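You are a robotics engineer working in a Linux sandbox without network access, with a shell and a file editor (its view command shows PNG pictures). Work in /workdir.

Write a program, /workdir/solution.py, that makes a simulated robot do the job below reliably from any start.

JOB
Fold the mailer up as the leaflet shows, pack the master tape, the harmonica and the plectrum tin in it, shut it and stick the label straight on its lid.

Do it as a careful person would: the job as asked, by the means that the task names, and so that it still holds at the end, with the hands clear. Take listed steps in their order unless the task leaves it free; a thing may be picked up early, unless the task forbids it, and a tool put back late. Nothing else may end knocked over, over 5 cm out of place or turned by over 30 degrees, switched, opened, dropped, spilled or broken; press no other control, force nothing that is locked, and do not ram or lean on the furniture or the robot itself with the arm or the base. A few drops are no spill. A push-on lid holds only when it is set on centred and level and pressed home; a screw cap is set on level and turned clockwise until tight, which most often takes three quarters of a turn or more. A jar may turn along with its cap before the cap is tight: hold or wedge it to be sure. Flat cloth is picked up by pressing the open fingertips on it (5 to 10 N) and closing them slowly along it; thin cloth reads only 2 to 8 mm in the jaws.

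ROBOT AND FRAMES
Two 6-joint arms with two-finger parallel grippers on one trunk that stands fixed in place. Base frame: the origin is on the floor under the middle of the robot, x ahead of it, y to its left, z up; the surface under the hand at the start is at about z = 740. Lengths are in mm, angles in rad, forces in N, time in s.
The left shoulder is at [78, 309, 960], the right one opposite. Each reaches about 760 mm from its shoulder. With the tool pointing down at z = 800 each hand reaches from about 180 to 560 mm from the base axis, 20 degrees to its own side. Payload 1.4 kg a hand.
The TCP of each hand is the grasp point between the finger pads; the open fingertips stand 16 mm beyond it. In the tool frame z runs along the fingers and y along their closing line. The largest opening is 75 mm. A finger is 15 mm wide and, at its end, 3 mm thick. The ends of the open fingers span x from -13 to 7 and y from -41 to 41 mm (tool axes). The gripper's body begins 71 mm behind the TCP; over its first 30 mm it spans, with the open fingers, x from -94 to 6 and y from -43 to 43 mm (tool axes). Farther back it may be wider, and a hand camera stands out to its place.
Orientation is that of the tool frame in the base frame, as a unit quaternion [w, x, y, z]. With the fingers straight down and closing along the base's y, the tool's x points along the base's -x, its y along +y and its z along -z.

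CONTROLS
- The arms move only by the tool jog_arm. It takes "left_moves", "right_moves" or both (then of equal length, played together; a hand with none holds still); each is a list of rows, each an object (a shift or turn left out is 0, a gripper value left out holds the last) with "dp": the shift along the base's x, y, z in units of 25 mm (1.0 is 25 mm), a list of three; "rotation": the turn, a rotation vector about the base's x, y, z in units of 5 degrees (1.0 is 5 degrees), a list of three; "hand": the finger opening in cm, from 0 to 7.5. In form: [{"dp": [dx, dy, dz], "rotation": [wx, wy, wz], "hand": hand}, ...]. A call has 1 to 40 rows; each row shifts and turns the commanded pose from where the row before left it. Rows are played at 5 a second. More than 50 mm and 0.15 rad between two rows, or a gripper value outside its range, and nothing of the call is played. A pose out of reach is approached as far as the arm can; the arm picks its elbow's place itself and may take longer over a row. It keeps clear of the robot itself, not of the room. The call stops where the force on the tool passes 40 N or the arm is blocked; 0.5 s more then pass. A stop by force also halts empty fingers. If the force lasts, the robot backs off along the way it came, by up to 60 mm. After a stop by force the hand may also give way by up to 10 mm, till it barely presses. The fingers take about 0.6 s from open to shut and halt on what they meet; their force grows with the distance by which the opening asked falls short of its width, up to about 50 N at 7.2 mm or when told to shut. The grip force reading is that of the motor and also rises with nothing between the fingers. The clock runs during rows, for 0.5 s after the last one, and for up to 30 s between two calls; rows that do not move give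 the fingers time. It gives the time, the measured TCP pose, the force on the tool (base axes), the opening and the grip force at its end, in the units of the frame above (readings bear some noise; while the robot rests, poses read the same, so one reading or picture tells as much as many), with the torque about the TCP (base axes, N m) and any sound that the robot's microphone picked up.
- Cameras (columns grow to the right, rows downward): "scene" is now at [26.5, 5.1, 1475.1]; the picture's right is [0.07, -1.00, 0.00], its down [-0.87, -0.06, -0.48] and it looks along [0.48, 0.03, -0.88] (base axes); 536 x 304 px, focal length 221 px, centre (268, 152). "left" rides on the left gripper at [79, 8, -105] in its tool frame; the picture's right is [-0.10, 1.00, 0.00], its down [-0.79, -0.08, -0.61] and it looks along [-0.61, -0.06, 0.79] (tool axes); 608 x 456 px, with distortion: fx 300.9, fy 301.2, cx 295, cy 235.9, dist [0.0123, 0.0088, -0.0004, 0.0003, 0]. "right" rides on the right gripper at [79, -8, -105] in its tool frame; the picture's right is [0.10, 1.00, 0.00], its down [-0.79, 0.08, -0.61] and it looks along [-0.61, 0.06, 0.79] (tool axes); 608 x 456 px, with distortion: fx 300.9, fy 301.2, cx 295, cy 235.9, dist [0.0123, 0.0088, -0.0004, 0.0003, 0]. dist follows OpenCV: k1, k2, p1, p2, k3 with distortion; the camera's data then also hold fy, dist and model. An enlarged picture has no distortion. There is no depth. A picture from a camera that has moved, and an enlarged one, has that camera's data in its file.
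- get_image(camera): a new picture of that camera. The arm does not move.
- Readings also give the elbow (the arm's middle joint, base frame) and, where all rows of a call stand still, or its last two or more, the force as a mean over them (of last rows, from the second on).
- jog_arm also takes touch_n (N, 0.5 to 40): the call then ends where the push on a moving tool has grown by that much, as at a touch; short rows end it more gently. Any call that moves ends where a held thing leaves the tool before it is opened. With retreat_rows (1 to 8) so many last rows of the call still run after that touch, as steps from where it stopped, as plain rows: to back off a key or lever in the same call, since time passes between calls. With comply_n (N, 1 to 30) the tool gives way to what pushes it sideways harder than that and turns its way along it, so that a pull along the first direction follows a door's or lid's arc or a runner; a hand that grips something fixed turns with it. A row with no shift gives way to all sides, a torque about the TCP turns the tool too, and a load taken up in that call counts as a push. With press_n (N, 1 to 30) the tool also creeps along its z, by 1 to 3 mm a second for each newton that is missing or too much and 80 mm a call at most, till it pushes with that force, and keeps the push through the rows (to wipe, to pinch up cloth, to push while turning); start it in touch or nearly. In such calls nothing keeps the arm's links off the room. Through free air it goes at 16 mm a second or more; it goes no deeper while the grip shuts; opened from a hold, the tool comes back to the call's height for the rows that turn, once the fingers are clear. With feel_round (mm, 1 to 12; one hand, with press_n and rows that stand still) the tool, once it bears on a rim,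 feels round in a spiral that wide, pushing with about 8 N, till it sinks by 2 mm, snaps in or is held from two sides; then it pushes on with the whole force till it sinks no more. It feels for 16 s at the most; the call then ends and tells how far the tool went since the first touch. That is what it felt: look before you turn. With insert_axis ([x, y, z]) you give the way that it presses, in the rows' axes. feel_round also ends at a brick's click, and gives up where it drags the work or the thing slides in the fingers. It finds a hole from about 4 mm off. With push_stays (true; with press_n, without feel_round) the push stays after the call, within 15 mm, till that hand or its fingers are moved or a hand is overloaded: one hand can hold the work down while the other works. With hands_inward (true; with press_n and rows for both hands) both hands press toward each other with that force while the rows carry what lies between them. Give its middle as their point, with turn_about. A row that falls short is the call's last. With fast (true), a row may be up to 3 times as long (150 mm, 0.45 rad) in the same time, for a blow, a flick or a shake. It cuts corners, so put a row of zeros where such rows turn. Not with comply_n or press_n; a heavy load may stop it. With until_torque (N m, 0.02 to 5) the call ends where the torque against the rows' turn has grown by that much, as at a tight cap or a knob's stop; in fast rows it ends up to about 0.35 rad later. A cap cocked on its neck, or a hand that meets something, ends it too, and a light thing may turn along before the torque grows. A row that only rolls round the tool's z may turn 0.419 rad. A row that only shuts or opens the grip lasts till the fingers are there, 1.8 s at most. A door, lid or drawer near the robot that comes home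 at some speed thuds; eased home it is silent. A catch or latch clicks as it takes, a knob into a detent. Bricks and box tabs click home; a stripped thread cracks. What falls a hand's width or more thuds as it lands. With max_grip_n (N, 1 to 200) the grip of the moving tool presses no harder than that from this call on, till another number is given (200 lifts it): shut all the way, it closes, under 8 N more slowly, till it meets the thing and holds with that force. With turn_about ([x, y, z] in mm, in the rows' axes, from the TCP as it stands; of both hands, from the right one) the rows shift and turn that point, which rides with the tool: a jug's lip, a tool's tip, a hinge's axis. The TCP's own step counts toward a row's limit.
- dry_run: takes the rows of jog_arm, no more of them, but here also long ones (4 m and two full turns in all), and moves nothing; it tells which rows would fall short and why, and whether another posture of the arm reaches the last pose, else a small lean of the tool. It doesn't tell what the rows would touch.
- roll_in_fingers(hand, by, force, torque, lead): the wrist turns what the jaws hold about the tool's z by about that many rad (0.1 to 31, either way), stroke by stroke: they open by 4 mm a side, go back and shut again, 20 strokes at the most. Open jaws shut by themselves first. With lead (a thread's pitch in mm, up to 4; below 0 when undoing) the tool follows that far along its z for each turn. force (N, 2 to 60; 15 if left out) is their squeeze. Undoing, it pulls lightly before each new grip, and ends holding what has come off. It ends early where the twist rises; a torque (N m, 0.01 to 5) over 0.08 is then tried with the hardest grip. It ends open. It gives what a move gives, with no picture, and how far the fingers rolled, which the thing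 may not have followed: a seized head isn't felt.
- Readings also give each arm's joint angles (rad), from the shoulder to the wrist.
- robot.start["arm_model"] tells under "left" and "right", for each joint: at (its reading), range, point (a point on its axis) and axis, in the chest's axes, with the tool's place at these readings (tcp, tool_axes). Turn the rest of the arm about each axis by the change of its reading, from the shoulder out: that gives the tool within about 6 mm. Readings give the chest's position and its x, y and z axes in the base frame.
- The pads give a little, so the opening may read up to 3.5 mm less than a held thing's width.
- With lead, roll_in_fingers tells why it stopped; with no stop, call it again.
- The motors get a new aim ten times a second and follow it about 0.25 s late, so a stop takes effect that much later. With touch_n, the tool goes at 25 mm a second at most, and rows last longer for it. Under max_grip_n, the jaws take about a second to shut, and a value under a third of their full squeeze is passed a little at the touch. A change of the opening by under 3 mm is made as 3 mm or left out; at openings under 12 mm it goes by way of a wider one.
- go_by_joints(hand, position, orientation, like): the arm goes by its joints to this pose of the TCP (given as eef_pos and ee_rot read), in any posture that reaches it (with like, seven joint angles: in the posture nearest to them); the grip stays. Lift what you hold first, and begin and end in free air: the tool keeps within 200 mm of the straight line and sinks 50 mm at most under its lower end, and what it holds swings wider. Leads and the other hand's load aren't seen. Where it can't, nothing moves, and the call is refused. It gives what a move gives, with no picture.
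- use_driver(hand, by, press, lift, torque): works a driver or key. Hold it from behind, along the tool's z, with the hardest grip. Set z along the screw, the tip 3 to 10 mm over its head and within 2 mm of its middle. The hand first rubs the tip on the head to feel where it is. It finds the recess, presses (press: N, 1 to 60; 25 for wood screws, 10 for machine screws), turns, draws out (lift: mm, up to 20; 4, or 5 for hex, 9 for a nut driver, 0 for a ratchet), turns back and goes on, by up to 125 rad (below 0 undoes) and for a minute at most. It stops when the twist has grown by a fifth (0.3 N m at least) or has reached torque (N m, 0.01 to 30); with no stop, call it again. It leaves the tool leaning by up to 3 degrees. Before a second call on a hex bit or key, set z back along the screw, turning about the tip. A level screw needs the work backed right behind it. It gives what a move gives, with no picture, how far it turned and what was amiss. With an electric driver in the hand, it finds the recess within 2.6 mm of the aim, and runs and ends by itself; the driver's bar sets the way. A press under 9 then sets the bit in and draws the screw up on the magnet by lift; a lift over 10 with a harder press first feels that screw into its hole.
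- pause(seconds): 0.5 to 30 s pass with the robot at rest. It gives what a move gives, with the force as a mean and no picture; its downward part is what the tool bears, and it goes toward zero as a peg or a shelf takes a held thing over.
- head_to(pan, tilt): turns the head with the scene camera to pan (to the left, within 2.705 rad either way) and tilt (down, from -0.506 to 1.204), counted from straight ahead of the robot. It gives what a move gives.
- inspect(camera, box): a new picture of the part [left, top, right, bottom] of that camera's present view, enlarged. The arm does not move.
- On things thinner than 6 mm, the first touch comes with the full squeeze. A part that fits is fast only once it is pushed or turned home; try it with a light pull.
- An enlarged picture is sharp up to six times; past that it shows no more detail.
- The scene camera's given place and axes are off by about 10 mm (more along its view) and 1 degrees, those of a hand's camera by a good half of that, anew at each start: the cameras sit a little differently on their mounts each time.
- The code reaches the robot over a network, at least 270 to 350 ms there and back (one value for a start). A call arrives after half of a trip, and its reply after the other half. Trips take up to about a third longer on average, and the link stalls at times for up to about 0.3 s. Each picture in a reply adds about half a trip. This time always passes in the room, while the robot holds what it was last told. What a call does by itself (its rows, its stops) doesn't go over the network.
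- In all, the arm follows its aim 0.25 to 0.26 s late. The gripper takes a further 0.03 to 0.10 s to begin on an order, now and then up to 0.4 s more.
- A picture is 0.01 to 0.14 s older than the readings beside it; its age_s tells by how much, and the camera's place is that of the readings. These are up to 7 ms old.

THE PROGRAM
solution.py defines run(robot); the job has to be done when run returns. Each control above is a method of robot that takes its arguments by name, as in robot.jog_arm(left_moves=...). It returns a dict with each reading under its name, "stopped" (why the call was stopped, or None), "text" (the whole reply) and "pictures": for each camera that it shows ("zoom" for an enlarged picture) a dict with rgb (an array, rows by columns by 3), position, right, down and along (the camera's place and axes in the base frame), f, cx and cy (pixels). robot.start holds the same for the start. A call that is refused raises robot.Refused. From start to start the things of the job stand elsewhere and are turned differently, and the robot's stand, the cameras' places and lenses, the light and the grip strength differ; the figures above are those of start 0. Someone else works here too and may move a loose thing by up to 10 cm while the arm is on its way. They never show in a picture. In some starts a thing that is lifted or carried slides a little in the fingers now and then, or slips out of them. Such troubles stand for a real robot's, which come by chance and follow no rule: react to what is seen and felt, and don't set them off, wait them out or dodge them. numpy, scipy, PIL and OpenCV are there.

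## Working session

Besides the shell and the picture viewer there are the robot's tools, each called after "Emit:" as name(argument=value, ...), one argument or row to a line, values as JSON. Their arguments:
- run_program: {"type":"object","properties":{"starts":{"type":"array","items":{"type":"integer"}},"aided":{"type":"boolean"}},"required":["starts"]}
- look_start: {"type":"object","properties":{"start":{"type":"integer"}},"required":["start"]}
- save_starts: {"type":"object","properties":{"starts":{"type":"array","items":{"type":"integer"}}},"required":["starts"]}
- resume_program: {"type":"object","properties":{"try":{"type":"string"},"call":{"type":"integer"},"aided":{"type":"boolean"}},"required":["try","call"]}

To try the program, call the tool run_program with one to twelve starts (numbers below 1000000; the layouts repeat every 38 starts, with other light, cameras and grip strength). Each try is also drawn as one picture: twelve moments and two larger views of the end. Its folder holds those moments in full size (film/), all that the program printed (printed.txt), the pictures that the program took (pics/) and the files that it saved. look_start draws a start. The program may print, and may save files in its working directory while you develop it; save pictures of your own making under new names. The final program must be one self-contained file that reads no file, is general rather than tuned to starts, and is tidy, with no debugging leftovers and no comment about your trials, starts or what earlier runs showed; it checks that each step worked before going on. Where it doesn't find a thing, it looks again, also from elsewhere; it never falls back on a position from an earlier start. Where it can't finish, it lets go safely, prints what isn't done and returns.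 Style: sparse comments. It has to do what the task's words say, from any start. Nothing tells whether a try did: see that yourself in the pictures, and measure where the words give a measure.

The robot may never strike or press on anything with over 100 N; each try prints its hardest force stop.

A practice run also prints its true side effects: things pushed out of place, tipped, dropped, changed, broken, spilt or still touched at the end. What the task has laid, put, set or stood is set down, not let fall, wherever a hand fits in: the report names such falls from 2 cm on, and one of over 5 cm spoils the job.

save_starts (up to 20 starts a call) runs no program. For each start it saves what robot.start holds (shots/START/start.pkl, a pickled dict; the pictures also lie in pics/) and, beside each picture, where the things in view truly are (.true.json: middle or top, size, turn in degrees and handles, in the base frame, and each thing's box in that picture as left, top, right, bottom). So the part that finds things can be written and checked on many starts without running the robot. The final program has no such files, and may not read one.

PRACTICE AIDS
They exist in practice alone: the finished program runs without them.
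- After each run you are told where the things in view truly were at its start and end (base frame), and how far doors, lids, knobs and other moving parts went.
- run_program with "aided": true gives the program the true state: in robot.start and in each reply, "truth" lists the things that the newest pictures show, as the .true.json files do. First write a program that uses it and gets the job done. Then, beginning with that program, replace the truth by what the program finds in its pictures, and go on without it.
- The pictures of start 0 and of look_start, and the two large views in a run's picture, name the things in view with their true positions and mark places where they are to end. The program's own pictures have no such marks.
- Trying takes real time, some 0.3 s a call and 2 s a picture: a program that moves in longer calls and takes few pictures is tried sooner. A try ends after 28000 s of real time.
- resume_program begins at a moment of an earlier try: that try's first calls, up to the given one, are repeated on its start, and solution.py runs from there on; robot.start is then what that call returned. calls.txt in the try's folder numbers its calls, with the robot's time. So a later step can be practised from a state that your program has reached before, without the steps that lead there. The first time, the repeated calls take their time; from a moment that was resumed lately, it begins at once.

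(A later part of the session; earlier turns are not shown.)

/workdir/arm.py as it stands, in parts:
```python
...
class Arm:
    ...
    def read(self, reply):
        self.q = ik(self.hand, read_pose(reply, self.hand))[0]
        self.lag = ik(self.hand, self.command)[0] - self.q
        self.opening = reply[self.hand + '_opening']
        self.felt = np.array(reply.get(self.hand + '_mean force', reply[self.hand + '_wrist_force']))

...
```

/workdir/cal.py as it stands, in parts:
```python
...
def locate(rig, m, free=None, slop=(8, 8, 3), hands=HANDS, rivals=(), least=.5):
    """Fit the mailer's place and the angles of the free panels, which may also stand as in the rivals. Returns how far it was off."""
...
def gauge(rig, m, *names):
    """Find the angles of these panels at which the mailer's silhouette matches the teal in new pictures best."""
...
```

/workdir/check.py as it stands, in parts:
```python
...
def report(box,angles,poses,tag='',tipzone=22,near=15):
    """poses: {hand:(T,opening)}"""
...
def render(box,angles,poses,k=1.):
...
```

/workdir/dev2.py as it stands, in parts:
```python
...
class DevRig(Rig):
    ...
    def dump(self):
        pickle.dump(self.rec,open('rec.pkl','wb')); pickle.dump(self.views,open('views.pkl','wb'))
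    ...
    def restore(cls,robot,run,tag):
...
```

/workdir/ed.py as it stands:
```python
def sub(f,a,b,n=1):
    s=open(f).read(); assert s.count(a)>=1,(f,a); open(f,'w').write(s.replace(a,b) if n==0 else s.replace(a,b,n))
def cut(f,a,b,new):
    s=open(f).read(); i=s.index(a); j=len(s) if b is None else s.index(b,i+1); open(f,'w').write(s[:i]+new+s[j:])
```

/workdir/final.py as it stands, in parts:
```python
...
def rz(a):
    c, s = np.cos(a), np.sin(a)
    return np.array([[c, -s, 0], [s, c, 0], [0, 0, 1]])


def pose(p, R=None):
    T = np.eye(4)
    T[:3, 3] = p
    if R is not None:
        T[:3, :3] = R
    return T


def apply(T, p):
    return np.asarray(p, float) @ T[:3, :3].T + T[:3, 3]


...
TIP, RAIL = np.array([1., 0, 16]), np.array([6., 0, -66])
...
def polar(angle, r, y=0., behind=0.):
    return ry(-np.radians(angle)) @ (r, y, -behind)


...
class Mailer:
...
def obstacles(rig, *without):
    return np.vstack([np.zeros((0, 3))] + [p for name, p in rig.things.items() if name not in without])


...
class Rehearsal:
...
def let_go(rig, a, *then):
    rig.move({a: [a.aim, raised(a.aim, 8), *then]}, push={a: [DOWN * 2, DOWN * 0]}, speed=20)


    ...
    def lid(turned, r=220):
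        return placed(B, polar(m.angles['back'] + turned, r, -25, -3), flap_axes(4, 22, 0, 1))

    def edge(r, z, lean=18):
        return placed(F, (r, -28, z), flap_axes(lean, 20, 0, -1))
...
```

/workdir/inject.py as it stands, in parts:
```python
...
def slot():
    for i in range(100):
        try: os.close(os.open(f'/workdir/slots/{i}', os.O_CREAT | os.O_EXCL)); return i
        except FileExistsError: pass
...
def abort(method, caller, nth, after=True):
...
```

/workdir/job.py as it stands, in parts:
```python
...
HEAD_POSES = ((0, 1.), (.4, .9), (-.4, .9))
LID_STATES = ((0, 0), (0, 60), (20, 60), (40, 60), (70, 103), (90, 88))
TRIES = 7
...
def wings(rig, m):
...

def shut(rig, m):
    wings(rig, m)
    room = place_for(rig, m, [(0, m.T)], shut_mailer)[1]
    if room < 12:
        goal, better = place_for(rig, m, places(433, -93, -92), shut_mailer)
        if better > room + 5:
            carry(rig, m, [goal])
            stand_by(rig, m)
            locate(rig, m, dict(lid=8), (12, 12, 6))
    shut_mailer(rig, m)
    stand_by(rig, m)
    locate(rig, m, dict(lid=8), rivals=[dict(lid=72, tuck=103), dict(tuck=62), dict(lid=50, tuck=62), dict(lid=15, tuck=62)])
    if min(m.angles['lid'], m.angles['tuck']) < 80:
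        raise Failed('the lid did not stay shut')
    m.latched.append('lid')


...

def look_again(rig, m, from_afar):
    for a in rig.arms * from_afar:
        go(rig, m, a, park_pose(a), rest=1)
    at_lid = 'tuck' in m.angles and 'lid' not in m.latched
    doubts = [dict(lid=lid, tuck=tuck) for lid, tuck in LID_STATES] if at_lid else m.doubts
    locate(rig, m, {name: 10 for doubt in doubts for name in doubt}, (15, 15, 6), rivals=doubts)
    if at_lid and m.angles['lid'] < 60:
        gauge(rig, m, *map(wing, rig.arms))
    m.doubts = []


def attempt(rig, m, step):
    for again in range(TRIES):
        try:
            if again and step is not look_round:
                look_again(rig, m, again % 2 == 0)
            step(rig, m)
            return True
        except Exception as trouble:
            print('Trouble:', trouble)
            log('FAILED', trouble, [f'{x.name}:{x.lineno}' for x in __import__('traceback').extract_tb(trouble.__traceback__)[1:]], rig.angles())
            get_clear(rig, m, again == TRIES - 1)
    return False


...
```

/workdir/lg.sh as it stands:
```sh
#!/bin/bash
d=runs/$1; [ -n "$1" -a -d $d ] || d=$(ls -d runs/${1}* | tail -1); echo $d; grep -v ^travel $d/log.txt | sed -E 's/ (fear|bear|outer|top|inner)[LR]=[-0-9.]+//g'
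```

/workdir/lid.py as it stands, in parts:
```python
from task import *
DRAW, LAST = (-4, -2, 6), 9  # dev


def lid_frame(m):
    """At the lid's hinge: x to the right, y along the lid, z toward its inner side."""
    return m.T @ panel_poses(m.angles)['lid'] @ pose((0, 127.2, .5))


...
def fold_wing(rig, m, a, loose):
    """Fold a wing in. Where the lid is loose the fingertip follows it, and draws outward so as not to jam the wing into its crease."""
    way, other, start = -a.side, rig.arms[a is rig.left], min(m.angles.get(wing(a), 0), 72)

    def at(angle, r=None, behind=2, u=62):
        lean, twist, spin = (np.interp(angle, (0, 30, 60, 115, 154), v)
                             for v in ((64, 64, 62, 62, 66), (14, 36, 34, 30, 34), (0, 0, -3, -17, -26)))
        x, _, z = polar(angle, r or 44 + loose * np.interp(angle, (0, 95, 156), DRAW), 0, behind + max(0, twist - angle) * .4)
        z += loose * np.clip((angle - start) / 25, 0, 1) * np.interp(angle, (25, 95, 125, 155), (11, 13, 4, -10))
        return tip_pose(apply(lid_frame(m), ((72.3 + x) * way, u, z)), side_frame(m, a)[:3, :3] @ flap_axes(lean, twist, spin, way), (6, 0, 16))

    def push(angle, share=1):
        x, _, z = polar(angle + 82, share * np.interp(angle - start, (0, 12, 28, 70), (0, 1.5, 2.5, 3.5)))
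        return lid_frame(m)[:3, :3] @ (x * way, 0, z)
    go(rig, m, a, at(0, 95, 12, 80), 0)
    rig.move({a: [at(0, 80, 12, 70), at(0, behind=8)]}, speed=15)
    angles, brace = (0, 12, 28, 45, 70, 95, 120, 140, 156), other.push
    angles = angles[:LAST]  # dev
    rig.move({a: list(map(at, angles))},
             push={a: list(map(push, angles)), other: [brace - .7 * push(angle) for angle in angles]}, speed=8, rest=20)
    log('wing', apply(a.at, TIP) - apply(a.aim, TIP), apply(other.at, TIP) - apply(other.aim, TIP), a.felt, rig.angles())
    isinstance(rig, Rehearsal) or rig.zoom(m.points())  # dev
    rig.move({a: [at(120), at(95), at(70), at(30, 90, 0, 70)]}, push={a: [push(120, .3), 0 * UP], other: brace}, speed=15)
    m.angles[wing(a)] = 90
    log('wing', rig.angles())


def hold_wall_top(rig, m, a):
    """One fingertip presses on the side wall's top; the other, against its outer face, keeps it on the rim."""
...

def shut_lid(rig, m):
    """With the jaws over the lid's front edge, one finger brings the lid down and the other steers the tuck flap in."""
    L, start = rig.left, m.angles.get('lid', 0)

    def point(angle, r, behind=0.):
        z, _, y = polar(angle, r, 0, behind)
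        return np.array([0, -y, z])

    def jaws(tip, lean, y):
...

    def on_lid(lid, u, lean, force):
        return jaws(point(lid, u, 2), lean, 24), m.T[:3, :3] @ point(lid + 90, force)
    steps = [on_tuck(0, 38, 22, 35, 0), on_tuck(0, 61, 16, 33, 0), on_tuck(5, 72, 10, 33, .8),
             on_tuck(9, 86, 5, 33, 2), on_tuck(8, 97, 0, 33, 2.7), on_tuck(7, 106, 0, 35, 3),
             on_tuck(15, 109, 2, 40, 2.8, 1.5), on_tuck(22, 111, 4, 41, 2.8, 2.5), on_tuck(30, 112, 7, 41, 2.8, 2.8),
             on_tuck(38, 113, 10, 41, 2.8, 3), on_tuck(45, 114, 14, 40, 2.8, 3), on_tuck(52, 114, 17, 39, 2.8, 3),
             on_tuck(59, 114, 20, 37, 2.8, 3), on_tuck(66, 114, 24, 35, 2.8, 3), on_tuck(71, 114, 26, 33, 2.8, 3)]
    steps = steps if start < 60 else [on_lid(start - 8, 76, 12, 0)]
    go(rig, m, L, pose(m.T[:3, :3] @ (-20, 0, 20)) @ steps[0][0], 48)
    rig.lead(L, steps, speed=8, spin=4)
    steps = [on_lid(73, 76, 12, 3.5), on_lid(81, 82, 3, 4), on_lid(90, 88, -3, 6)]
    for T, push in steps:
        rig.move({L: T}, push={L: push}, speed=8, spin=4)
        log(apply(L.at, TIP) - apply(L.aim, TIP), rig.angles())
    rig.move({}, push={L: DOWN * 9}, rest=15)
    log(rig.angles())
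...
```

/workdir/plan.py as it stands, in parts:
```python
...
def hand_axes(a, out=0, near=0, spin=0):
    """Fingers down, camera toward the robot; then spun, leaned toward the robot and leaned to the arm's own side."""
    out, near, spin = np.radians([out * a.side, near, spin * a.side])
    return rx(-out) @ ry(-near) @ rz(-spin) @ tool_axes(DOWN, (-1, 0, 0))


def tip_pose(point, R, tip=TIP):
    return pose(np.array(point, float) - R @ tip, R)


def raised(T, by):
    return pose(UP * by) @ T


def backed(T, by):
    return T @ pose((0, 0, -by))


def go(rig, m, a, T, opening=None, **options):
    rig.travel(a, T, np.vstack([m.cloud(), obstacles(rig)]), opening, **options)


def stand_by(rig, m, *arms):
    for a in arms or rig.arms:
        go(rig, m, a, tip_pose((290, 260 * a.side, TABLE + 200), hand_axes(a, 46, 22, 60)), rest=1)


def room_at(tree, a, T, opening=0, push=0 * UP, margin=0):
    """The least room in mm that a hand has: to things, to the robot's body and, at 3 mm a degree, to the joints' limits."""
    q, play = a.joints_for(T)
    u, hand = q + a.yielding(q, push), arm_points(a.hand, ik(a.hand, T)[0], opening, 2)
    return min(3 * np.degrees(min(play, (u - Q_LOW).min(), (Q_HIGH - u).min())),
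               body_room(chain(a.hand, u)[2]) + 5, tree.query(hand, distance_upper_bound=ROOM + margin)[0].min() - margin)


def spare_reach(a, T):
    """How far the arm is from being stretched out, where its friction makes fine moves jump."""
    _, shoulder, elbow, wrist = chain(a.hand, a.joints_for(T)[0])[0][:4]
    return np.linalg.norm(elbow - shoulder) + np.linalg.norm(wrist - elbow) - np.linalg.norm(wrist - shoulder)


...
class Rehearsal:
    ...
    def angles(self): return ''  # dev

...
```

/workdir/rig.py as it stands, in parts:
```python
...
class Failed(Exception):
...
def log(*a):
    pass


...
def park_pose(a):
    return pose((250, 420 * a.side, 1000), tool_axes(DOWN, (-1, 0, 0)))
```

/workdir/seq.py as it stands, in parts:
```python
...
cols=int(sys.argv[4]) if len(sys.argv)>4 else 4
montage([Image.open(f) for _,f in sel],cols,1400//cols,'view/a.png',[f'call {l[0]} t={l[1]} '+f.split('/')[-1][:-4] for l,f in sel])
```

```bash
cd /workdir && cat ed.py && sed -n 110,130p plan.py && cat > /tmp/e.py <<'EOF'
import sys; sys.path.insert(0,'/workdir')
from ed import *
sub('lid.py','''def shut_lid(rig, m):''','''def lift_lid(rig, m, near=25):
    """Swing a half shut lid back up, with a finger under the tuck flap's left edge."""
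    L, start = rig.left, m.angles['lid']

    def at(lid, below=0):
        F = lid_frame(Mailer(m.T, {**m.angles, 'lid': lid})) @ pose((0, 110, 0))
        y, _, z = polar(60, 36, 0, -below)
        return tip_pose(apply(F, (-44, y, z)), m.T[:3, :3] @ rz(np.pi / 2) @ hand_axes(L, 78, near))
    go(rig, m, L, backed(at(start, 32), 70), 0, rest=1)
    rig.move({L: [at(start, 32), at(start, 8), *map(at, np.linspace(start - 10, -28, 6))]}, speed=12, rest=15)
    log('lift', apply(L.at, TIP) - apply(L.aim, TIP), rig.angles())
    rig.move({L: [at(-10), at(10), at(25, 10), backed(at(25, 10), 60)]}, speed=15)
    m.angles['lid'] = 5


def shut_lid(rig, m):''')
EOF
python3 /tmp/e.py; cat > q1.py <<'EOF'
from devrun import *
import check, cv2
d,e=pickle.load(open('runs/087_start129/cp_wing.pkl','rb'))
g=DevRig.__new__(DevRig); g.__dict__.update(d); m=e['m']
class Tape(Rehearsal):
    def move(self,goals,grip=None,push=None,**k):
        for a,p in goals.items():
            for T in np.reshape(p,(-1,4,4)): rec.append((a.hand,T))
        super().move(goals,grip,push,**k)
for lid0,tuck in ((54,55),(36,68),(20,65)):
  for near in (15,25,35):
    rec=[]; mm=Mailer(m.T,{**m.angles,'lid':lid0,'tuck':tuck}); ang=dict(mm.angles)
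    t=Tape(g,mm,cKDTree(obstacles(g)),-999); hold_wall_top(t,mm,t.right); r0=t.room; n=len(rec); R=t.right.aim; lid.lift_lid(t,mm,near)
    print(lid0,near,'room',round(r0),round(t.room))
    lids=[lid0]*3+list(np.linspace(lid0-10,-28,6))+[-10,5,5,5]
    if near==25:
      ims=[]
      for (h,T),l in zip(rec[n:],lids):
        A={**ang,'lid':l}
        print('  ',check.report(m.T,A,{'left':(T,0),'right':(R,9)},f'{l:.0f} r{room_at(t.tree,t.left,T):.0f} s{spare_reach(t.left,T):.0f}',tipzone=0))
        ims.append(check.render(m.T,A,{'left':(T,0),'right':(R,9)}))
      if lid0==54: cv2.imwrite('view/a.png',np.vstack([ims[1],ims[8]]))
EOF
python3 q1.py
```

```text
def sub(f,a,b,n=1):
    s=open(f).read(); assert s.count(a)>=1,(f,a); open(f,'w').write(s.replace(a,b) if n==0 else s.replace(a,b,n))
def cut(f,a,b,new):
    s=open(f).read(); i=s.index(a); j=len(s) if b is None else s.index(b,i+1); open(f,'w').write(s[:i]+new+s[j:])
            best = (trial.room - cost, arguments, trial.room)
        except Cramped:
            pass
    return best[1:]


def places(x, y, yaw, turns=(-10, -5, 0, 5, 10)):
    return [(np.linalg.norm((dx, dy / 2, 4 * turn)) / 8, level(x + dx, y + dy, yaw + turn))
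            for dx, dy, turn in product(range(-45, 46, 15), range(-160, 161, 20), turns)]


def place_for(rig, m, options, *steps, things=None):
    """Where the mailer should stand for these steps, and the room that it leaves there."""
    def work(rig, m, T):
        m.T = T
        rig.note(on_table(rig, T[:3, 3]) - 40)
        rig.note(rig.tree.query(m.cloud()[::2], distance_upper_bound=ROOM)[0].min() + 5)
        for step in steps:
            step(rig, m)
    (T,), room = choose(rig, m, work, [(cost, (T,)) for cost, T in options], things)
    log('place', len(options), T[:2, 3], yaw_of(T), 'room', room)
54 15 room 25 25
54 25 room 25 25
   54 r26 s322 | l m-2(j3) tab81  | r m39(j4) tab86 outerR:2 topR:1 innerR:4 fearR:8 bearR:14 wingR:12 | hands 197
   54 r34 s273 | l m2(j3) tab68 tuck:11 wingL:2 | r m39(j4) tab86 outerR:2 topR:1 innerR:4 fearR:8 bearR:14 wingR:12 | hands 127
   54 r42 s286 | l m5(j3) tab90 lid:15 tuck:-1 wingL:15 | r m39(j4) tab86 outerR:2 topR:1 innerR:4 fearR:8 bearR:14 wingR:12 | hands 135
   44 r65 s282 | l m14(j3) tab118 tuck:-1 | r m39(j4) tab86 outerR:2 topR:1 innerR:4 fearR:8 bearR:14 wingR:14 | hands 143
   30 r92 s261 | l m24(j3) tab142 tuck:-1 | r m39(j4) tab86 outerR:2 topR:1 innerR:4 fearR:8 bearR:14 | hands 152
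   15 r116 s234 | l m32(j3) tab161 tuck:-1 | r m39(j4) tab86 outerR:2 topR:1 innerR:4 fearR:8 bearR:14 | hands 161
   1 r119 s202 | l m38(j3) tab172 tuck:-1 | r m39(j4) tab86 outerR:2 topR:1 innerR:4 fearR:8 bearR:14 | hands 165
   -14 r115 s170 | l m42(j4) tab175 tuck:-1 | r m39(j4) tab86 outerR:2 topR:1 innerR:4 fearR:8 bearR:14 | hands 168
   -28 r112 s139 | l m41(j4) tab170 tuck:-1 | r m39(j4) tab86 outerR:2 topR:1 innerR:4 fearR:8 bearR:14 | hands 168
   -10 r116 s178 | l m42(j3) tab175 tuck:-1 | r m39(j4) tab86 outerR:2 topR:1 innerR:4 fearR:8 bearR:14 | hands 167
   5 r122 s223 | l m34(j3) tab166 tuck:-1 | r m39(j4) tab86 outerR:2 topR:1 innerR:4 fearR:8 bearR:14 | hands 163
   5 r93 s255 | l m24(j3) tab139  | r m39(j4) tab86 outerR:2 topR:1 innerR:4 fearR:8 bearR:14 | hands 150
   5 r81 s292 | l m25(j3) tab150  | r m39(j4) tab86 outerR:2 topR:1 innerR:4 fearR:8 bearR:14 | hands 203
54 35 room 25 -61
36 15 room 25 25
36 25 room 25 25
   36 r59 s314 | l m11(j3) tab113  | r m39(j4) tab86 outerR:2 topR:1 innerR:4 fearR:8 bearR:14 wingR:15 | hands 200
   36 r60 s267 | l m12(j3) tab100 tuck:8 wingL:4 | r m39(j4) tab86 outerR:2 topR:1 innerR:4 fearR:8 bearR:14 wingR:15 | hands 132
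   36 r75 s271 | l m17(j3) tab124 tuck:-1 | r m39(j4) tab86 outerR:2 topR:1 innerR:4 fearR:8 bearR:14 wingR:15 | hands 144
   26 r98 s255 | l m26(j3) tab148 tuck:1 | r m39(j4) tab86 outerR:2 topR:1 innerR:4 fearR:8 bearR:14 | hands 155
   15 r116 s234 | l m32(j3) tab161 tuck:-1 | r m39(j4) tab86 outerR:2 topR:1 innerR:4 fearR:8 bearR:14 | hands 161
   4 r120 s210 | l m37(j3) tab170 tuck:-1 | r m39(j4) tab86 outerR:2 topR:1 innerR:4 fearR:8 bearR:14 | hands 164
   -6 r117 s186 | l m41(j3) tab175 tuck:-1 | r m39(j4) tab86 outerR:2 topR:1 innerR:4 fearR:8 bearR:14 | hands 167
   -17 r114 s162 | l m42(j4) tab175 tuck:-1 | r m39(j4) tab86 outerR:2 topR:1 innerR:4 fearR:8 bearR:14 | hands 168
   -28 r112 s139 | l m41(j4) tab170 tuck:-1 | r m39(j4) tab86 outerR:2 topR:1 innerR:4 fearR:8 bearR:14 | hands 168
   -10 r116 s178 | l m42(j3) tab175 tuck:-1 | r m39(j4) tab86 outerR:2 topR:1 innerR:4 fearR:8 bearR:14 | hands 167
   5 r122 s223 | l m34(j3) tab166 tuck:-1 | r m39(j4) tab86 outerR:2 topR:1 innerR:4 fearR:8 bearR:14 | hands 163
   5 r93 s255 | l m24(j3) tab139  | r m39(j4) tab86 outerR:2 topR:1 innerR:4 fearR:8 bearR:14 | hands 150
   5 r81 s292 | l m25(j3) tab150  | r m39(j4) tab86 outerR:2 topR:1 innerR:4 fearR:8 bearR:14 | hands 203
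36 35 room 25 13
20 15 room 25 25
20 25 room 25 25
   20 r81 s295 | l m22(j3) tab137  | r m39(j4) tab86 outerR:2 topR:1 innerR:4 fearR:8 bearR:14 | hands 205
   20 r85 s251 | l m21(j3) tab124 tuck:14 wingL:6 | r m39(j4) tab86 outerR:2 topR:1 innerR:4 fearR:8 bearR:14 | hands 141
   20 r102 s245 | l m27(j3) tab148 tuck:-1 | r m39(j4) tab86 outerR:2 topR:1 innerR:4 fearR:8 bearR:14 | hands 155
   10 r122 s223 | l m34(j3) tab166 tuck:-1 | r m39(j4) tab86 outerR:2 topR:1 innerR:4 fearR:8 bearR:14 | hands 163
   2 r119 s206 | l m38(j3) tab171 tuck:-1 | r m39(j4) tab86 outerR:2 topR:1 innerR:4 fearR:8 bearR:14 | hands 165
   -5 r117 s189 | l m41(j3) tab175 tuck:-1 | r m39(j4) tab86 outerR:2 topR:1 innerR:4 fearR:8 bearR:14 | hands 167
   -13 r115 s172 | l m42(j4) tab175 tuck:-1 | r m39(j4) tab86 outerR:2 topR:1 innerR:4 fearR:8 bearR:14 | hands 168
   -20 r114 s155 | l m42(j4) tab174 tuck:-1 | r m39(j4) tab86 outerR:2 topR:1 innerR:4 fearR:8 bearR:14 | hands 168
   -28 r112 s139 | l m41(j4) tab170 tuck:-1 | r m39(j4) tab86 outerR:2 topR:1 innerR:4 fearR:8 bearR:14 | hands 168
   -10 r116 s178 | l m42(j3) tab175 tuck:-1 | r m39(j4) tab86 outerR:2 topR:1 innerR:4 fearR:8 bearR:14 | hands 167
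   5 r122 s223 | l m34(j3) tab166 tuck:-1 | r m39(j4) tab86 outerR:2 topR:1 innerR:4 fearR:8 bearR:14 | hands 163
   5 r93 s255 | l m24(j3) tab139  | r m39(j4) tab86 outerR:2 topR:1 innerR:4 fearR:8 bearR:14 | hands 150
   5 r81 s292 | l m25(j3) tab150  | r m39(j4) tab86 outerR:2 topR:1 innerR:4 fearR:8 bearR:14 | hands 203
20 35 room 25 25
```

```bash
cd /workdir && cat > /tmp/e.py <<'EOF'
import sys; sys.path.insert(0,'/workdir')
from ed import *
sub('lid.py','def lift_lid(rig, m, near=25):','def lift_lid(rig, m, near=18):')
sub('lid.py','polar(60, 36, 0, -below)','polar(60, 44, 0, -below)')
sub('lid.py','hand_axes(L, 78, near)','hand_axes(L, 76, near)')
sub('lid.py','(-44, y, z)','(-46, y, z)')
sub('lid.py','go(rig, m, L, backed(at(start, 32), 70), 0, rest=1)','go(rig, m, L, backed(at(start, 30), 70), 0, rest=1)')
sub('lid.py','[at(start, 32), at(start, 8),','[at(start, 30), at(start, 8),')
EOF
python3 /tmp/e.py; sed -i 's/for near in (15,25,35)/for near in (18,)/; s/if near==25/if 1/; s/((54,55),(36,68),(20,65))/((54,55),(36,68))/' q1.py; python3 q1.py | cut -c1-90
```

```text
54 18 room 25 25
   54 r60 s300 | l m17(j3) tab87  | r m39(j4) tab86 outerR:2 topR:1 innerR:4 fearR:8 bearR
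   54 r68 s262 | l m13(j3) tab70 tuck:13 wingL:6 | r m39(j4) tab86 outerR:2 topR:1 innerR:
   54 r72 s273 | l m16(j3) tab91 tuck:-1 | r m39(j4) tab86 outerR:2 topR:1 innerR:4 fearR:
   44 r80 s267 | l m25(j3) tab120 tuck:-1 | r m39(j4) tab86 outerR:2 topR:1 innerR:4 fearR
   30 r103 s245 | l m35(j3) tab147 tuck:-1 | r m39(j4) tab86 outerR:2 topR:1 innerR:4 fear
   15 r101 s215 | l m38(j4) tab167 tuck:-1 | r m39(j4) tab86 outerR:2 topR:1 innerR:4 fear
   1 r98 s182 | l m37(j4) tab175 tuck:-1 | r m39(j4) tab86 outerR:2 topR:1 innerR:4 fearR:
   -14 r94 s149 | l m35(j4) tab175 tuck:-1 | r m39(j4) tab86 outerR:2 topR:1 innerR:4 fear
   -28 r91 s116 | l m34(j4) tab175 tuck:-1 | r m39(j4) tab86 outerR:2 topR:1 innerR:4 fear
   -10 r95 s157 | l m36(j4) tab175 tuck:-1 | r m39(j4) tab86 outerR:2 topR:1 innerR:4 fear
   5 r100 s204 | l m38(j4) tab173 tuck:-1 | r m39(j4) tab86 outerR:2 topR:1 innerR:4 fearR
   5 r104 s238 | l m35(j3) tab144  | r m39(j4) tab86 outerR:2 topR:1 innerR:4 fearR:8 bear
   5 r82 s265 | l m31(j2) tab158  | r m39(j4) tab86 outerR:2 topR:1 innerR:4 fearR:8 bearR
36 18 room 25 25
   36 r74 s289 | l m26(j2) tab121  | r m39(j4) tab86 outerR:2 topR:1 innerR:4 fearR:8 bear
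   36 r94 s254 | l m24(j3) tab105 tuck:9 wingL:8 | r m39(j4) tab86 outerR:2 topR:1 innerR:
   36 r92 s256 | l m29(j3) tab127 tuck:-1 | r m39(j4) tab86 outerR:2 topR:1 innerR:4 fearR
   26 r104 s238 | l m37(j3) tab152 tuck:2 | r m39(j4) tab86 outerR:2 topR:1 innerR:4 fearR
   15 r101 s215 | l m38(j4) tab167 tuck:1 | r m39(j4) tab86 outerR:2 topR:1 innerR:4 fearR
   4 r99 s191 | l m37(j4) tab175 tuck:-0 | r m39(j4) tab86 outerR:2 topR:1 innerR:4 fearR:
   -6 r96 s165 | l m36(j4) tab175 tuck:-1 | r m39(j4) tab86 outerR:2 topR:1 innerR:4 fearR
   -17 r94 s140 | l m35(j4) tab175 tuck:-1 | r m39(j4) tab86 outerR:2 topR:1 innerR:4 fear
   -28 r91 s116 | l m34(j4) tab175 tuck:-1 | r m39(j4) tab86 outerR:2 topR:1 innerR:4 fear
   -10 r95 s157 | l m36(j4) tab175 tuck:-1 | r m39(j4) tab86 outerR:2 topR:1 innerR:4 fear
   5 r100 s204 | l m38(j4) tab173 tuck:-1 | r m39(j4) tab86 outerR:2 topR:1 innerR:4 fearR
   5 r104 s238 | l m35(j3) tab144  | r m39(j4) tab86 outerR:2 topR:1 innerR:4 fearR:8 bear
   5 r82 s265 | l m31(j2) tab158  | r m39(j4) tab86 outerR:2 topR:1 innerR:4 fearR:8 bearR
```

View /workdir/view/a.png

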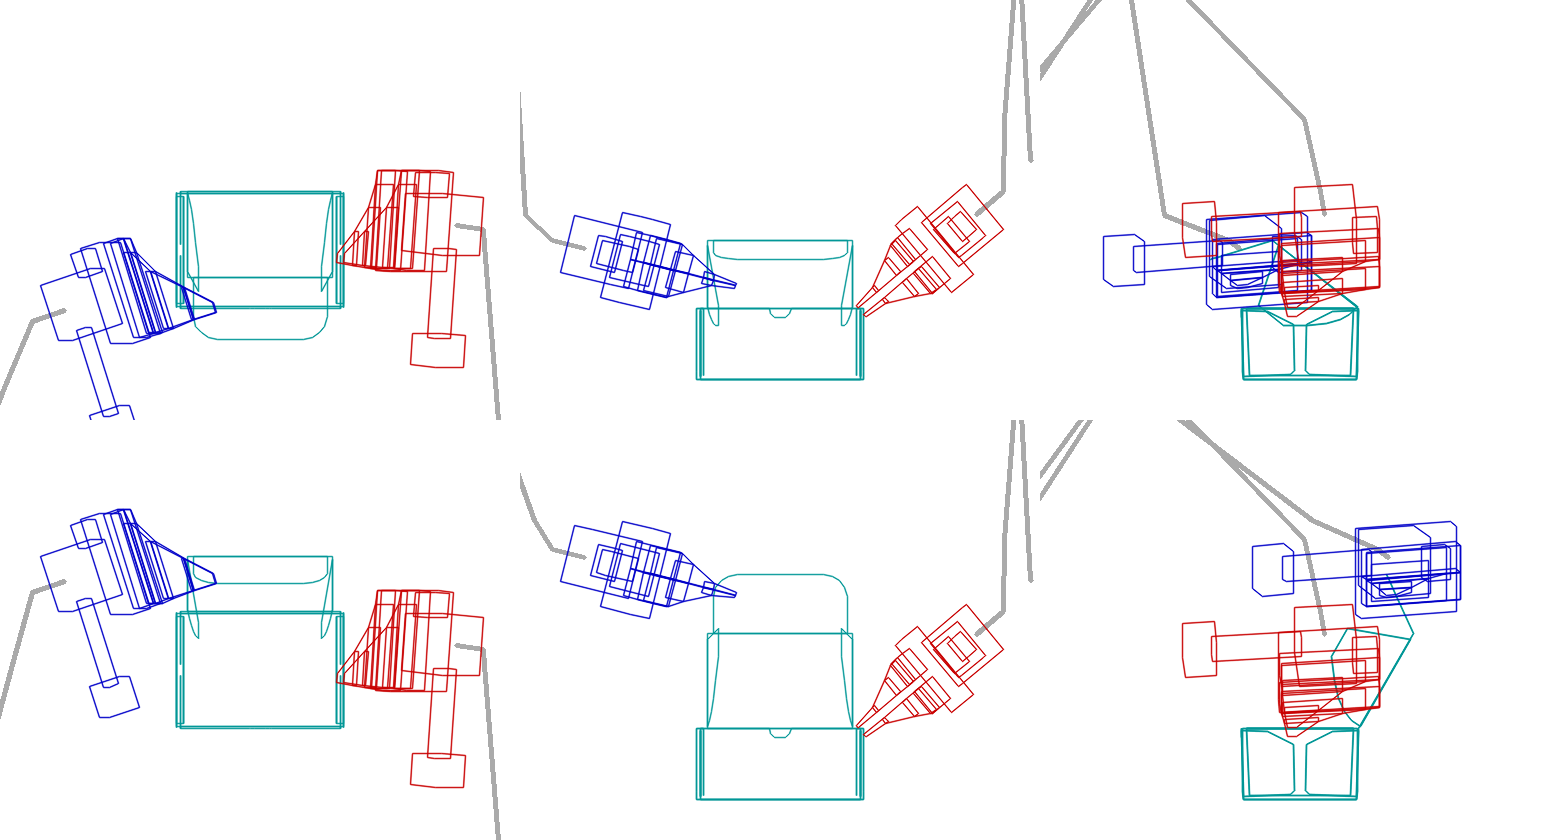

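```bash
cd /workdir && cat > /tmp/e.py <<'EOF'
import sys; sys.path.insert(0,'/workdir')
from ed import *
cut('lid.py','def lift_lid','def shut_lid','''def lift_lid(rig, m):
    """Swing a half shut lid back up, with a finger under the tuck flap's left edge."""
    L, start = rig.left, m.angles['lid']

    def at(lid, below=0):
        F = lid_frame(Mailer(m.T, {**m.angles, 'lid': lid})) @ pose((0, 110, 0))
        y, _, z = polar(60, np.interp(start - lid, (0, 30), (44, 24)), 0, -below)
        return tip_pose(apply(F, (-46, y, z)), m.T[:3, :3] @ rz(np.pi / 2) @ hand_axes(L, 76, 18))
    go(rig, m, L, backed(at(start, 30), 70), 0, rest=1)
    rig.move({L: [at(start, 30), at(start, 8), *map(at, np.linspace(start - 10, -24, 6))]}, speed=12, rest=15)
    log('lift', apply(L.at, TIP) - apply(L.aim, TIP), rig.angles())
    rig.move({L: [at(-5), at(10), at(18, 15), backed(at(18, 15), 60)]}, speed=15)
    log('lift', rig.angles())
    m.angles['lid'] = 5


''')
sub('lid.py','DRAW, LAST = (-4, -2, 6), 9  # dev\n','')
sub('lid.py','np.interp(angle, (0, 95, 156), DRAW)','np.interp(angle, (0, 95, 156), (-4, -2, 6))')
sub('lid.py','    angles = angles[:LAST]  # dev\n','')
sub('lid.py','steps = steps if start < 60 else','steps = steps if start < 45 else')
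sub('job.py','LID_STATES = ((0, 0), (0, 60), (20, 60), (40, 60), (70, 103), (90, 88))','LID_STATES = ((0, 0), (0, 60), (20, 62), (37, 65), (54, 58), (70, 103), (90, 88))')
sub('job.py','''def shut(rig, m):
    wings(rig, m)
''','''def half_shut(m):
    return 18 < m.angles['lid'] < 63


def reopen(rig, m):
    R = rig.right
    hold_wall_top(rig, m, R)
    lift_lid(rig, m)
    let_go(rig, R, raised(R.aim, 50))
    stand_by(rig, m)
    look_again(rig, m)
    if half_shut(m):
        raise Failed('the lid did not come up again')


def shut(rig, m):
    if half_shut(m):
        reopen(rig, m)
    wings(rig, m)
''')
cut('job.py','def look_again','def attempt','''def look_again(rig, m, from_afar=False):
    at_lid = 'tuck' in m.angles and 'lid' not in m.latched
    for a in rig.arms * (from_afar and not at_lid):
        go(rig, m, a, park_pose(a), rest=1)
    doubts = [dict(lid=lid, tuck=tuck) for lid, tuck in LID_STATES] if at_lid else m.doubts
    locate(rig, m, {name: 10 for doubt in doubts for name in doubt}, (15, 15, 6), rivals=doubts)
    if at_lid and m.angles['lid'] <= 18:
        gauge(rig, m, *map(wing, rig.arms))
    m.doubts = []


''')
EOF
python3 /tmp/e.py; grep -n "def read" -A14 arm.py; cat > solution.py <<'EOF'
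import sys; sys.path.insert(0,'/workdir')
from inject import *
def run(robot):
    g,e=DevRig.restore(robot,'087_start129','wing'); m=e['m']; g.reply=robot.start
    for a in g.arms: a.read(robot.start); a.aim=a.at; a.lost=True
    abort('lead','shut_lid',1)
    try:
        look_again(g,m)
        log('RESULT',attempt(g,m,shut))
    except Exception: log('CRASH',traceback.format_exc())
    finally: g.dump()
EOF
python3 -c "
import solution"
```

```text
81:def read_pose(reply, hand):
82-    w = reply[hand + '_ee_rot']
83-    return pose(reply[hand + '_eef_pos'], Rot.from_quat([*w[1:], w[0]]).as_matrix())
84-
85-
86-class Arm:
87-    """One arm: what its motors read, where that truly puts the hand, and what to command."""
88-    load, contact = np.zeros((0, 3)), TIP
89-
90-    def __init__(self, hand, reply):
91-        self.hand, self.side = hand, SIDE[hand]
92-        self.model = MODEL_MEAN.copy()
93-        self.command = read_pose(reply, hand)
94-        self.mount = inv(self.command) @ View(reply['pictures'][hand]).T
95-        self.read(reply)
--
102:    def read(self, reply):
103-        self.q = ik(self.hand, read_pose(reply, self.hand))[0]
104-        self.lag = ik(self.hand, self.command)[0] - self.q
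105-        self.opening = reply[self.hand + '_opening']
106-        self.felt = np.array(reply.get(self.hand + '_mean force', reply[self.hand + '_wrist_force']))
107-
108-    def true_pose(self, q, way, model=None):
109-        m = self.model if model is None else model
110-        off = m[6:12] + m[18:24] * gravity_torque(*chain(self.hand, q)) + m[24:] * way
111-        centre = pose((380, 0, 800))
112-        return centre @ nudge(m[:6]) @ inv(centre) @ chain(self.hand, q + np.radians(off))[2]
113-
114-    @property
115-    def slack(self):
116-        return np.clip(np.degrees(self.lag) / .4, -1, 1)
```

```bash
cd /workdir && sed -i 's/for a in g.arms: a.read(robot.start);/for a in g.arms: a.command=read_pose(robot.start,a.hand); a.read(robot.start);/' solution.py && cat solution.py && ls runs/087_start129
```

```text
import sys; sys.path.insert(0,'/workdir')
from inject import *
def run(robot):
    g,e=DevRig.restore(robot,'087_start129','wing'); m=e['m']; g.reply=robot.start
    for a in g.arms: a.command=read_pose(robot.start,a.hand); a.read(robot.start); a.aim=a.at; a.lost=True
    abort('lead','shut_lid',1)
    try:
        look_again(g,m)
        log('RESULT',attempt(g,m,shut))
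    except Exception: log('CRASH',traceback.format_exc())
    finally: g.dump()
calls.txt
cp_back.pkl
cp_flaps.pkl
cp_front.pkl
cp_harmonica.pkl
cp_left.pkl
cp_look.pkl
cp_right.pkl
cp_tape.pkl
cp_tin.pkl
cp_tray.pkl
cp_wing.pkl
film
film.png
log.txt
pics
printed.txt
rec.pkl
solution.py
views.pkl
```

Emit:
resume_program(
  try="087_start129",
  call=486,
  aided=true,
)

```text
start 129: the program ran to its end; ended at 1418 s after 119 calls; force stops 0; side effects: none; picture: runs/088_start129/film.png
truly, at the start (base frame, mm): mailer middle [398.0, 4.0, 741.0], turned -56.0 degrees; master tape middle [578.0, -448.0, 752.0], turned 90.0 degrees; mailer inside top [402.0, 6.0, 743.0], turned -56.0 degrees; harmonica middle [482.0, -443.0, 753.0], turned 83.0 degrees; plectrum tin middle [395.0, -439.0, 752.0], turned 93.0 degrees; label middle [469.0, 290.0, 815.0], turned -68.0 degrees; label feeder middle [504.0, 305.0, 777.0], turned -68.0 degrees; mailer left inner wall middle [290.0, 168.0, 741.0], turned to 0.0 degrees (shut 90.0, open 0.0); mailer left wall top middle [311.0, 136.0, 741.0], turned to 0.0 degrees (shut 90.0, open 0.0); mailer left back ear middle [416.0, 142.0, 741.0], turned to 0.0 degrees (shut 90.0, open 0.0); mailer left lid wing middle [496.0, 187.0, 741.0], turned to 0.0 degrees (shut 90.0, open 0.0); mailer left outer wall middle [332.0, 103.0, 741.0], turned to -0.0 degrees (shut 90.0, open 0.0); purple post tray middle [490.0, -444.0, 746.0], turned 87.0 degrees; mailer left front ear middle [265.0, 42.0, 741.0], turned to -0.0 degrees (shut 90.0, open 0.0); mailer back wall middle [475.0, 55.0, 741.0], turned to -0.0 degrees (shut 90.0, open 0.0); mailer lid middle [550.0, 105.0, 741.0], turned to -0.0 degrees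 (shut 90.0, open 0.0)
truly, at the end (base frame, mm): mailer middle [423.0, -58.0, 741.0], turned -97.0 degrees; label middle [469.0, 290.0, 815.0], turned -68.0 degrees; mailer right wall top middle [413.0, -137.0, 813.0], turned to 79.3 degrees (shut 90.0, open 0.0); mailer right front ear middle [382.0, -133.0, 776.0], turned to 90.0 degrees (shut 90.0, open 0.0); mailer right outer wall middle [413.0, -141.0, 777.0], turned to 89.7 degrees (shut 90.0, open 0.0); mailer right inner wall middle [414.0, -134.0, 779.0], turned to 100.0 degrees (shut 90.0, open 0.0); mailer right lid wing middle [416.0, -125.0, 784.0], turned to 99.8 degrees (shut 90.0, open 0.0); label feeder middle [504.0, 305.0, 777.0], turned -68.0 degrees; mailer lid middle [423.0, -58.0, 810.0], turned to 91.3 degrees (shut 90.0, open 0.0); mailer front wall middle [366.0, -51.0, 777.0], turned to 89.3 degrees (shut 90.0, open 0.0); mailer tuck flap middle [369.0, -51.0, 776.0], turned to 88.3 degrees (shut 90.0, open 0.0); mailer left wall top middle [432.0, 22.0, 813.0], turned to 82.3 degrees (shut 90.0, open 0.0); mailer left outer wall middle [433.0, 25.0, 777.0], turned to 89.7 degrees (shut 90.0, open 0.0); mailer back wall middle [478.0, -64.0, 777.0], turned to 91.1 degrees (shut 90.0, open 0.0); mailer left inner wall middle [432.0, 18.0, 778.0], turned to 97.1 degrees (shut 90.0, open 0.0); purple post tray middle [490.0, -444.0, 746.0], turned 87.0 degrees
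truly, parts that move: mailer left inner wall turns from 90 (shut) to 0 (open) degrees: 0 at the start, 0 to 109 on the way, 97.1 at the end; mailer left wall top turns from 90 (shut) to 0 (open) degrees: 0 at the start, 0 to 94.3 on the way, 82.3 at the end; mailer left back ear turns from 90 (shut) to 0 (open) degrees: 0 at the start, -10.9 to 159.6 on the way, 89.5 at the end; mailer left lid wing turns from 90 (shut) to 0 (open) degrees: 0 at the start, -0.3 to 165.9 on the way, 96.5 at the end; mailer left outer wall turns from 90 (shut) to 0 (open) degrees: -0 at the start, -0.1 to 89.9 on the way, 89.7 at the end; mailer left front ear turns from 90 (shut) to 0 (open) degrees: -0 at the start, -5.8 to 165.3 on the way, 89.5 at the end; mailer back wall turns from 90 (shut) to 0 (open) degrees: -0 at the start, -0 to 140.4 on the way, 91.1 at the end; mailer lid turns from 90 (shut) to 0 (open) degrees: -0 at the start, -29.1 to 91.3 on the way, 91.3 at the end
Trouble: injected
```

```bash
cd /workdir && cp final.py solution.py; ./lg.sh 088_start129 | cut -c1-150 | sed -E 's/back=[-0-9.]+ //; s/front=[-0-9.]+ //' | awk '!/^lead/ || (++n%3==0)'
```

```text
runs/088_start129
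locate [403.6 -57.4] -93.97 {'lid': 0, 'tuck': 63} moved [-3.6 -0.2 -1.8] 636 1254
locate [403.6 -57.4] -93.97 {'lid': 0, 'tuck': 0} moved [-3.6 -0.2 -1.8] 636 1254
locate [403.6 -57.4] -93.97 {'lid': 0, 'tuck': 60} moved [-3.6 -0.2 -1.8] 636 1255
locate [403.6 -57.3] -93.95 {'lid': 20, 'tuck': 62} moved [-3.8 -0.2 -1.8] 635 1232
locate [403.4 -57.4] -94.05 {'lid': 57, 'tuck': 58} moved [-3.6 -0.4 -1.9] 1010 1208
locate [403.4 -57.4] -94.04 {'lid': 57, 'tuck': 57} moved [-3.7 -0.4 -1.9] 1011 1211
locate [403.5 -57.4] -94.03 {'lid': 57, 'tuck': 103} moved [-3.7 -0.3 -1.9] 981 1187
locate [403.4 -57.8] -94.01 {'lid': 89, 'tuck': 88} moved [-3.3 -0.3 -1.8] 721 1215
   truth [424.0, -61.0, 741.0] -95.0 @424,-61,0,-95 lid=53.8 wingR=100.1 tuck=54.8
locate [404.2 -57.8] -93.91 {} moved [0.3 0.8 0.1] 725 1009
top @424,-61,0,-95 lid=53.8 wingR=100.1 tuck=54.8
lift [ -5.4   0.7 -10.2] @424,-61,1,-95 wingL=96.8 lid=-26.6 wingR=100.0 tuck=46.4
lift @424,-61,0,-95 wingL=96.7 lid=-26.6 wingR=100.0 tuck=46.4
locate [402.6 -56.9] -94.55 {'lid': -1, 'tuck': 57} moved [-0.5 -0.9 -0.5] 1080 1288
locate [402.8 -57. ] -94.52 {'lid': 0, 'tuck': 0} moved [-0.3 -0.7 -0.5] 954 1199
locate [402.6 -56.9] -94.55 {'lid': -1, 'tuck': 57} moved [-0.5 -0.9 -0.5] 1064 1286
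locate [402.6 -56.8] -94.54 {'lid': -1, 'tuck': 57} moved [-0.5 -0.9 -0.5] 1068 1289
locate [403.1 -57.4] -94.66 {'lid': 36, 'tuck': 65} moved [-0.  -0.3 -0.6] 771 1326
locate [403.2 -57.1] -94.46 {'lid': 52, 'tuck': 58} moved [-0.3 -0.3 -0.4] 661 1165
locate [402.7 -57.1] -94.46 {'lid': 89, 'tuck': 103} moved [-0.2 -0.8 -0.4] 826 1175
locate [402.6 -57.1] -94.46 {'lid': 89, 'tuck': 88} moved [-0.3 -0.8 -0.4] 848 1181
   truth [424.0, -61.0, 741.0] -95.0 @424,-61,0,-95 lid=-3.0 wingR=100.0 tuck=54.6
gauge {'wingL': 100, 'wingR': 100} @424,-61,0,-95 lid=-3.0 wingR=100.0 tuck=54.6
place 1 [402.6 -56.9] -94.55 room 18.66
locate [403.7 -57.4] -94.37 {} moved [0.4 1.1 0.2] 879 1160
top @424,-61,0,-95 lid=-3.0 wingR=100.0 tuck=54.6
lead [ 1.5 -1.7  3.9] [ 0.1 -0.1 -0.2] @424,-61,0,-95 wingL=96.7 lid=8.2 wingR=100.0 tuck=66.4
lead [-1.6 -0.4 -0.9] [ 0.1 -0.1  0.5] @424,-61,0,-95 wingL=96.7 lid=9.0 wingR=100.0 tuck=97.8
lead [ 0.4 -0.1  0.1] [ 0.6 -0.1  1.1] @424,-61,0,-95 wingL=96.7 lid=11.1 wingR=100.0 tuck=105.9
lead [ 0.3 -0.5  0.4] [ 1.3 -0.1  1.6] @424,-61,0,-95 wingL=96.7 lid=26.5 wingR=100.0 tuck=109.3
lead [-4.4 -0.4 -4.4] [ 1.2 -0.5  1.1] @424,-61,0,-95 wingL=96.7 lid=44.5 wingR=100.0 tuck=114.4
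lead [-2.8  0.1 -3.2] [ 0.9 -0.9  0.3] @424,-61,0,-95 wingL=96.7 lid=60.6 wingR=99.9 tuck=113.2
FAILED injected ['shut:258', 'shut_mailer:228', 'shut_lid:130', 'g:31', 'give_up:113'] @424,-61,0,-95 wingL=96.7 lid=63.5 wingR=99.9 tuck=1
locate [402.3 -54. ] -95.59 {'lid': -1, 'tuck': 57} moved [-2.9 -0.5 -1. ] 709 1358
locate [402.3 -54. ] -95.59 {'lid': -1, 'tuck': 0} moved [-2.9 -0.5 -1. ] 707 1316
locate [401.6 -54. ] -95.58 {'lid': 28, 'tuck': 54} moved [-2.8 -1.3 -1. ] 1004 1220
locate [401.5 -53.9] -95.6 {'lid': 28, 'tuck': 67} moved [-2.9 -1.4 -1. ] 1022 1213
locate [401.5 -53.9] -95.6 {'lid': 28, 'tuck': 68} moved [-2.8 -1.4 -1. ] 1019 1214
locate [402.5 -53.9] -95.6 {'lid': 31, 'tuck': 59} moved [-3.  -0.3 -1.1] 796 1190
locate [402.4 -53.9] -95.59 {'lid': 88, 'tuck': 103} moved [-2.9 -0.4 -1. ] 769 1184
locate [402.4 -54. ] -95.59 {'lid': 89, 'tuck': 88} moved [-2.8 -0.5 -1. ] 772 1202
   truth [423.0, -58.0, 741.0] -96.0 @423,-58,0,-96 lid=23.7 wingR=99.9 tuck=68.3
locate [403.1 -52.9] -95.5 {} moved [-1.2  1.5  0.1] 835 1061
top @423,-58,0,-96 lid=23.6 wingR=99.9 tuck=68.2
lift [-3.4  1.8 -4.3] @423,-58,1,-96 wingL=96.6 lid=-29.1 wingR=99.9 tuck=49.5
lift @423,-58,0,-97 wingL=96.6 lid=-3.2 wingR=99.8 tuck=49.5
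locate [402.1 -53.6] -96.02 {'lid': -1, 'tuck': 58} moved [-0.4  0.6 -0.4] 1093 1297
locate [402.3 -53.8] -95.96 {'lid': 0, 'tuck': 0} moved [-0.2  0.8 -0.4] 961 1250
locate [402.1 -53.7] -96.02 {'lid': -1, 'tuck': 57} moved [-0.3  0.6 -0.4] 1092 1300
locate [402.2 -53.7] -96.02 {'lid': -1, 'tuck': 58} moved [-0.3  0.7 -0.4] 1087 1294
locate [402.5 -53.8] -95.96 {'lid': 36, 'tuck': 65} moved [-0.2  1.  -0.4] 761 1333
locate [402.6 -53.9] -95.89 {'lid': 51, 'tuck': 58} moved [-0.2  1.1 -0.3] 665 1185
locate [402.1 -53.8] -95.89 {'lid': 89, 'tuck': 103} moved [-0.2  0.6 -0.3] 829 1208
locate [402.  -53.7] -95.88 {'lid': 89, 'tuck': 88} moved [-0.3  0.5 -0.3] 864 1237
   truth [423.0, -58.0, 741.0] -97.0 @423,-58,0,-97 lid=-3.2 wingR=99.8 tuck=54.7
gauge {'wingL': 100, 'wingR': 100} @423,-58,0,-97 lid=-3.2 wingR=99.8 tuck=54.7
place 1 [402.1 -53.6] -96.02 room 16.42
locate [402.9 -54. ] -95.81 {} moved [0.4 0.8 0.2] 920 1186
top @423,-58,0,-97 lid=-3.2 wingR=99.8 tuck=54.7
lead [-1.3 -0.3 -0.8] [-0.  -0.2 -0.2] @423,-58,0,-97 wingL=96.6 lid=-1.6 wingR=99.8 tuck=59.4
lead [-1.4  0.4  0. ] [ 0.1 -0.   0.4] @423,-58,0,-97 wingL=96.6 lid=9.0 wingR=99.8 tuck=89.0
lead [ 3.5 -1.2  3.5] [0.3 0.  0.8] @423,-58,0,-97 wingL=96.6 lid=13.4 wingR=99.8 tuck=106.8
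lead [ 3.8 -2.7  3.2] [ 1.1 -0.2  1.6] @423,-58,0,-97 wingL=96.6 lid=21.8 wingR=99.8 tuck=106.0
lead [-2.6 -0.7 -2.3] [ 1.3 -0.8  1.3] @423,-58,0,-97 wingL=96.6 lid=39.5 wingR=99.8 tuck=113.4
lead [-3.7  0.4 -3.6] [ 1.  -1.6  0.2] @423,-58,0,-97 wingL=96.6 lid=52.8 wingR=99.8 tuck=114.4
lead [-3.3  1.5 -5.2] [ 0.8 -2.2 -1.1] @423,-58,0,-97 wingL=96.6 lid=63.0 wingR=99.8 tuck=114.4
STOPPED 512 stopped in row 5 (left hand): the held thing left the tool; the commanded pose is now the measured one
[ 0.2  4.7 -4.4] @423,-58,0,-97 wingL=96.5 lid=72.6 wingR=99.8 tuck=103.0
[ 2.2  5.5 -8.3] @423,-58,0,-97 wingL=96.5 lid=83.2 wingR=99.8 tuck=95.9
[ 6.8  6.  -7.1] @423,-58,0,-97 wingL=96.5 lid=91.3 wingR=99.8 tuck=88.4
@423,-58,0,-97 lid=91.3 wingR=99.8 tuck=88.3
@423,-58,0,-97 lid=91.3 wingR=99.8 tuck=88.3
locate [402.8 -54.4] -96.15 {'lid': 89} moved [ 0.7  0.8 -0.1] 975 1214
locate [402.9 -54.2] -96.15 {'lid': 88} moved [ 0.6  0.9 -0.1] 929 1174
locate [401.5 -54.4] -96.08 {'lid': 89} moved [ 0.9 -0.5 -0.1] 820 1111
locate [403.1 -53.3] -96.16 {'lid': 57} moved [-0.4  1.  -0.1] 697 1225
locate [402.5 -54.5] -96.19 {'lid': 15} moved [ 0.9  0.5 -0.2] 661 1161
   truth [423.0, -58.0, 741.0] -97.0 @423,-58,0,-97 lid=91.3 wingR=99.8 tuck=88.3
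RESULT True
```

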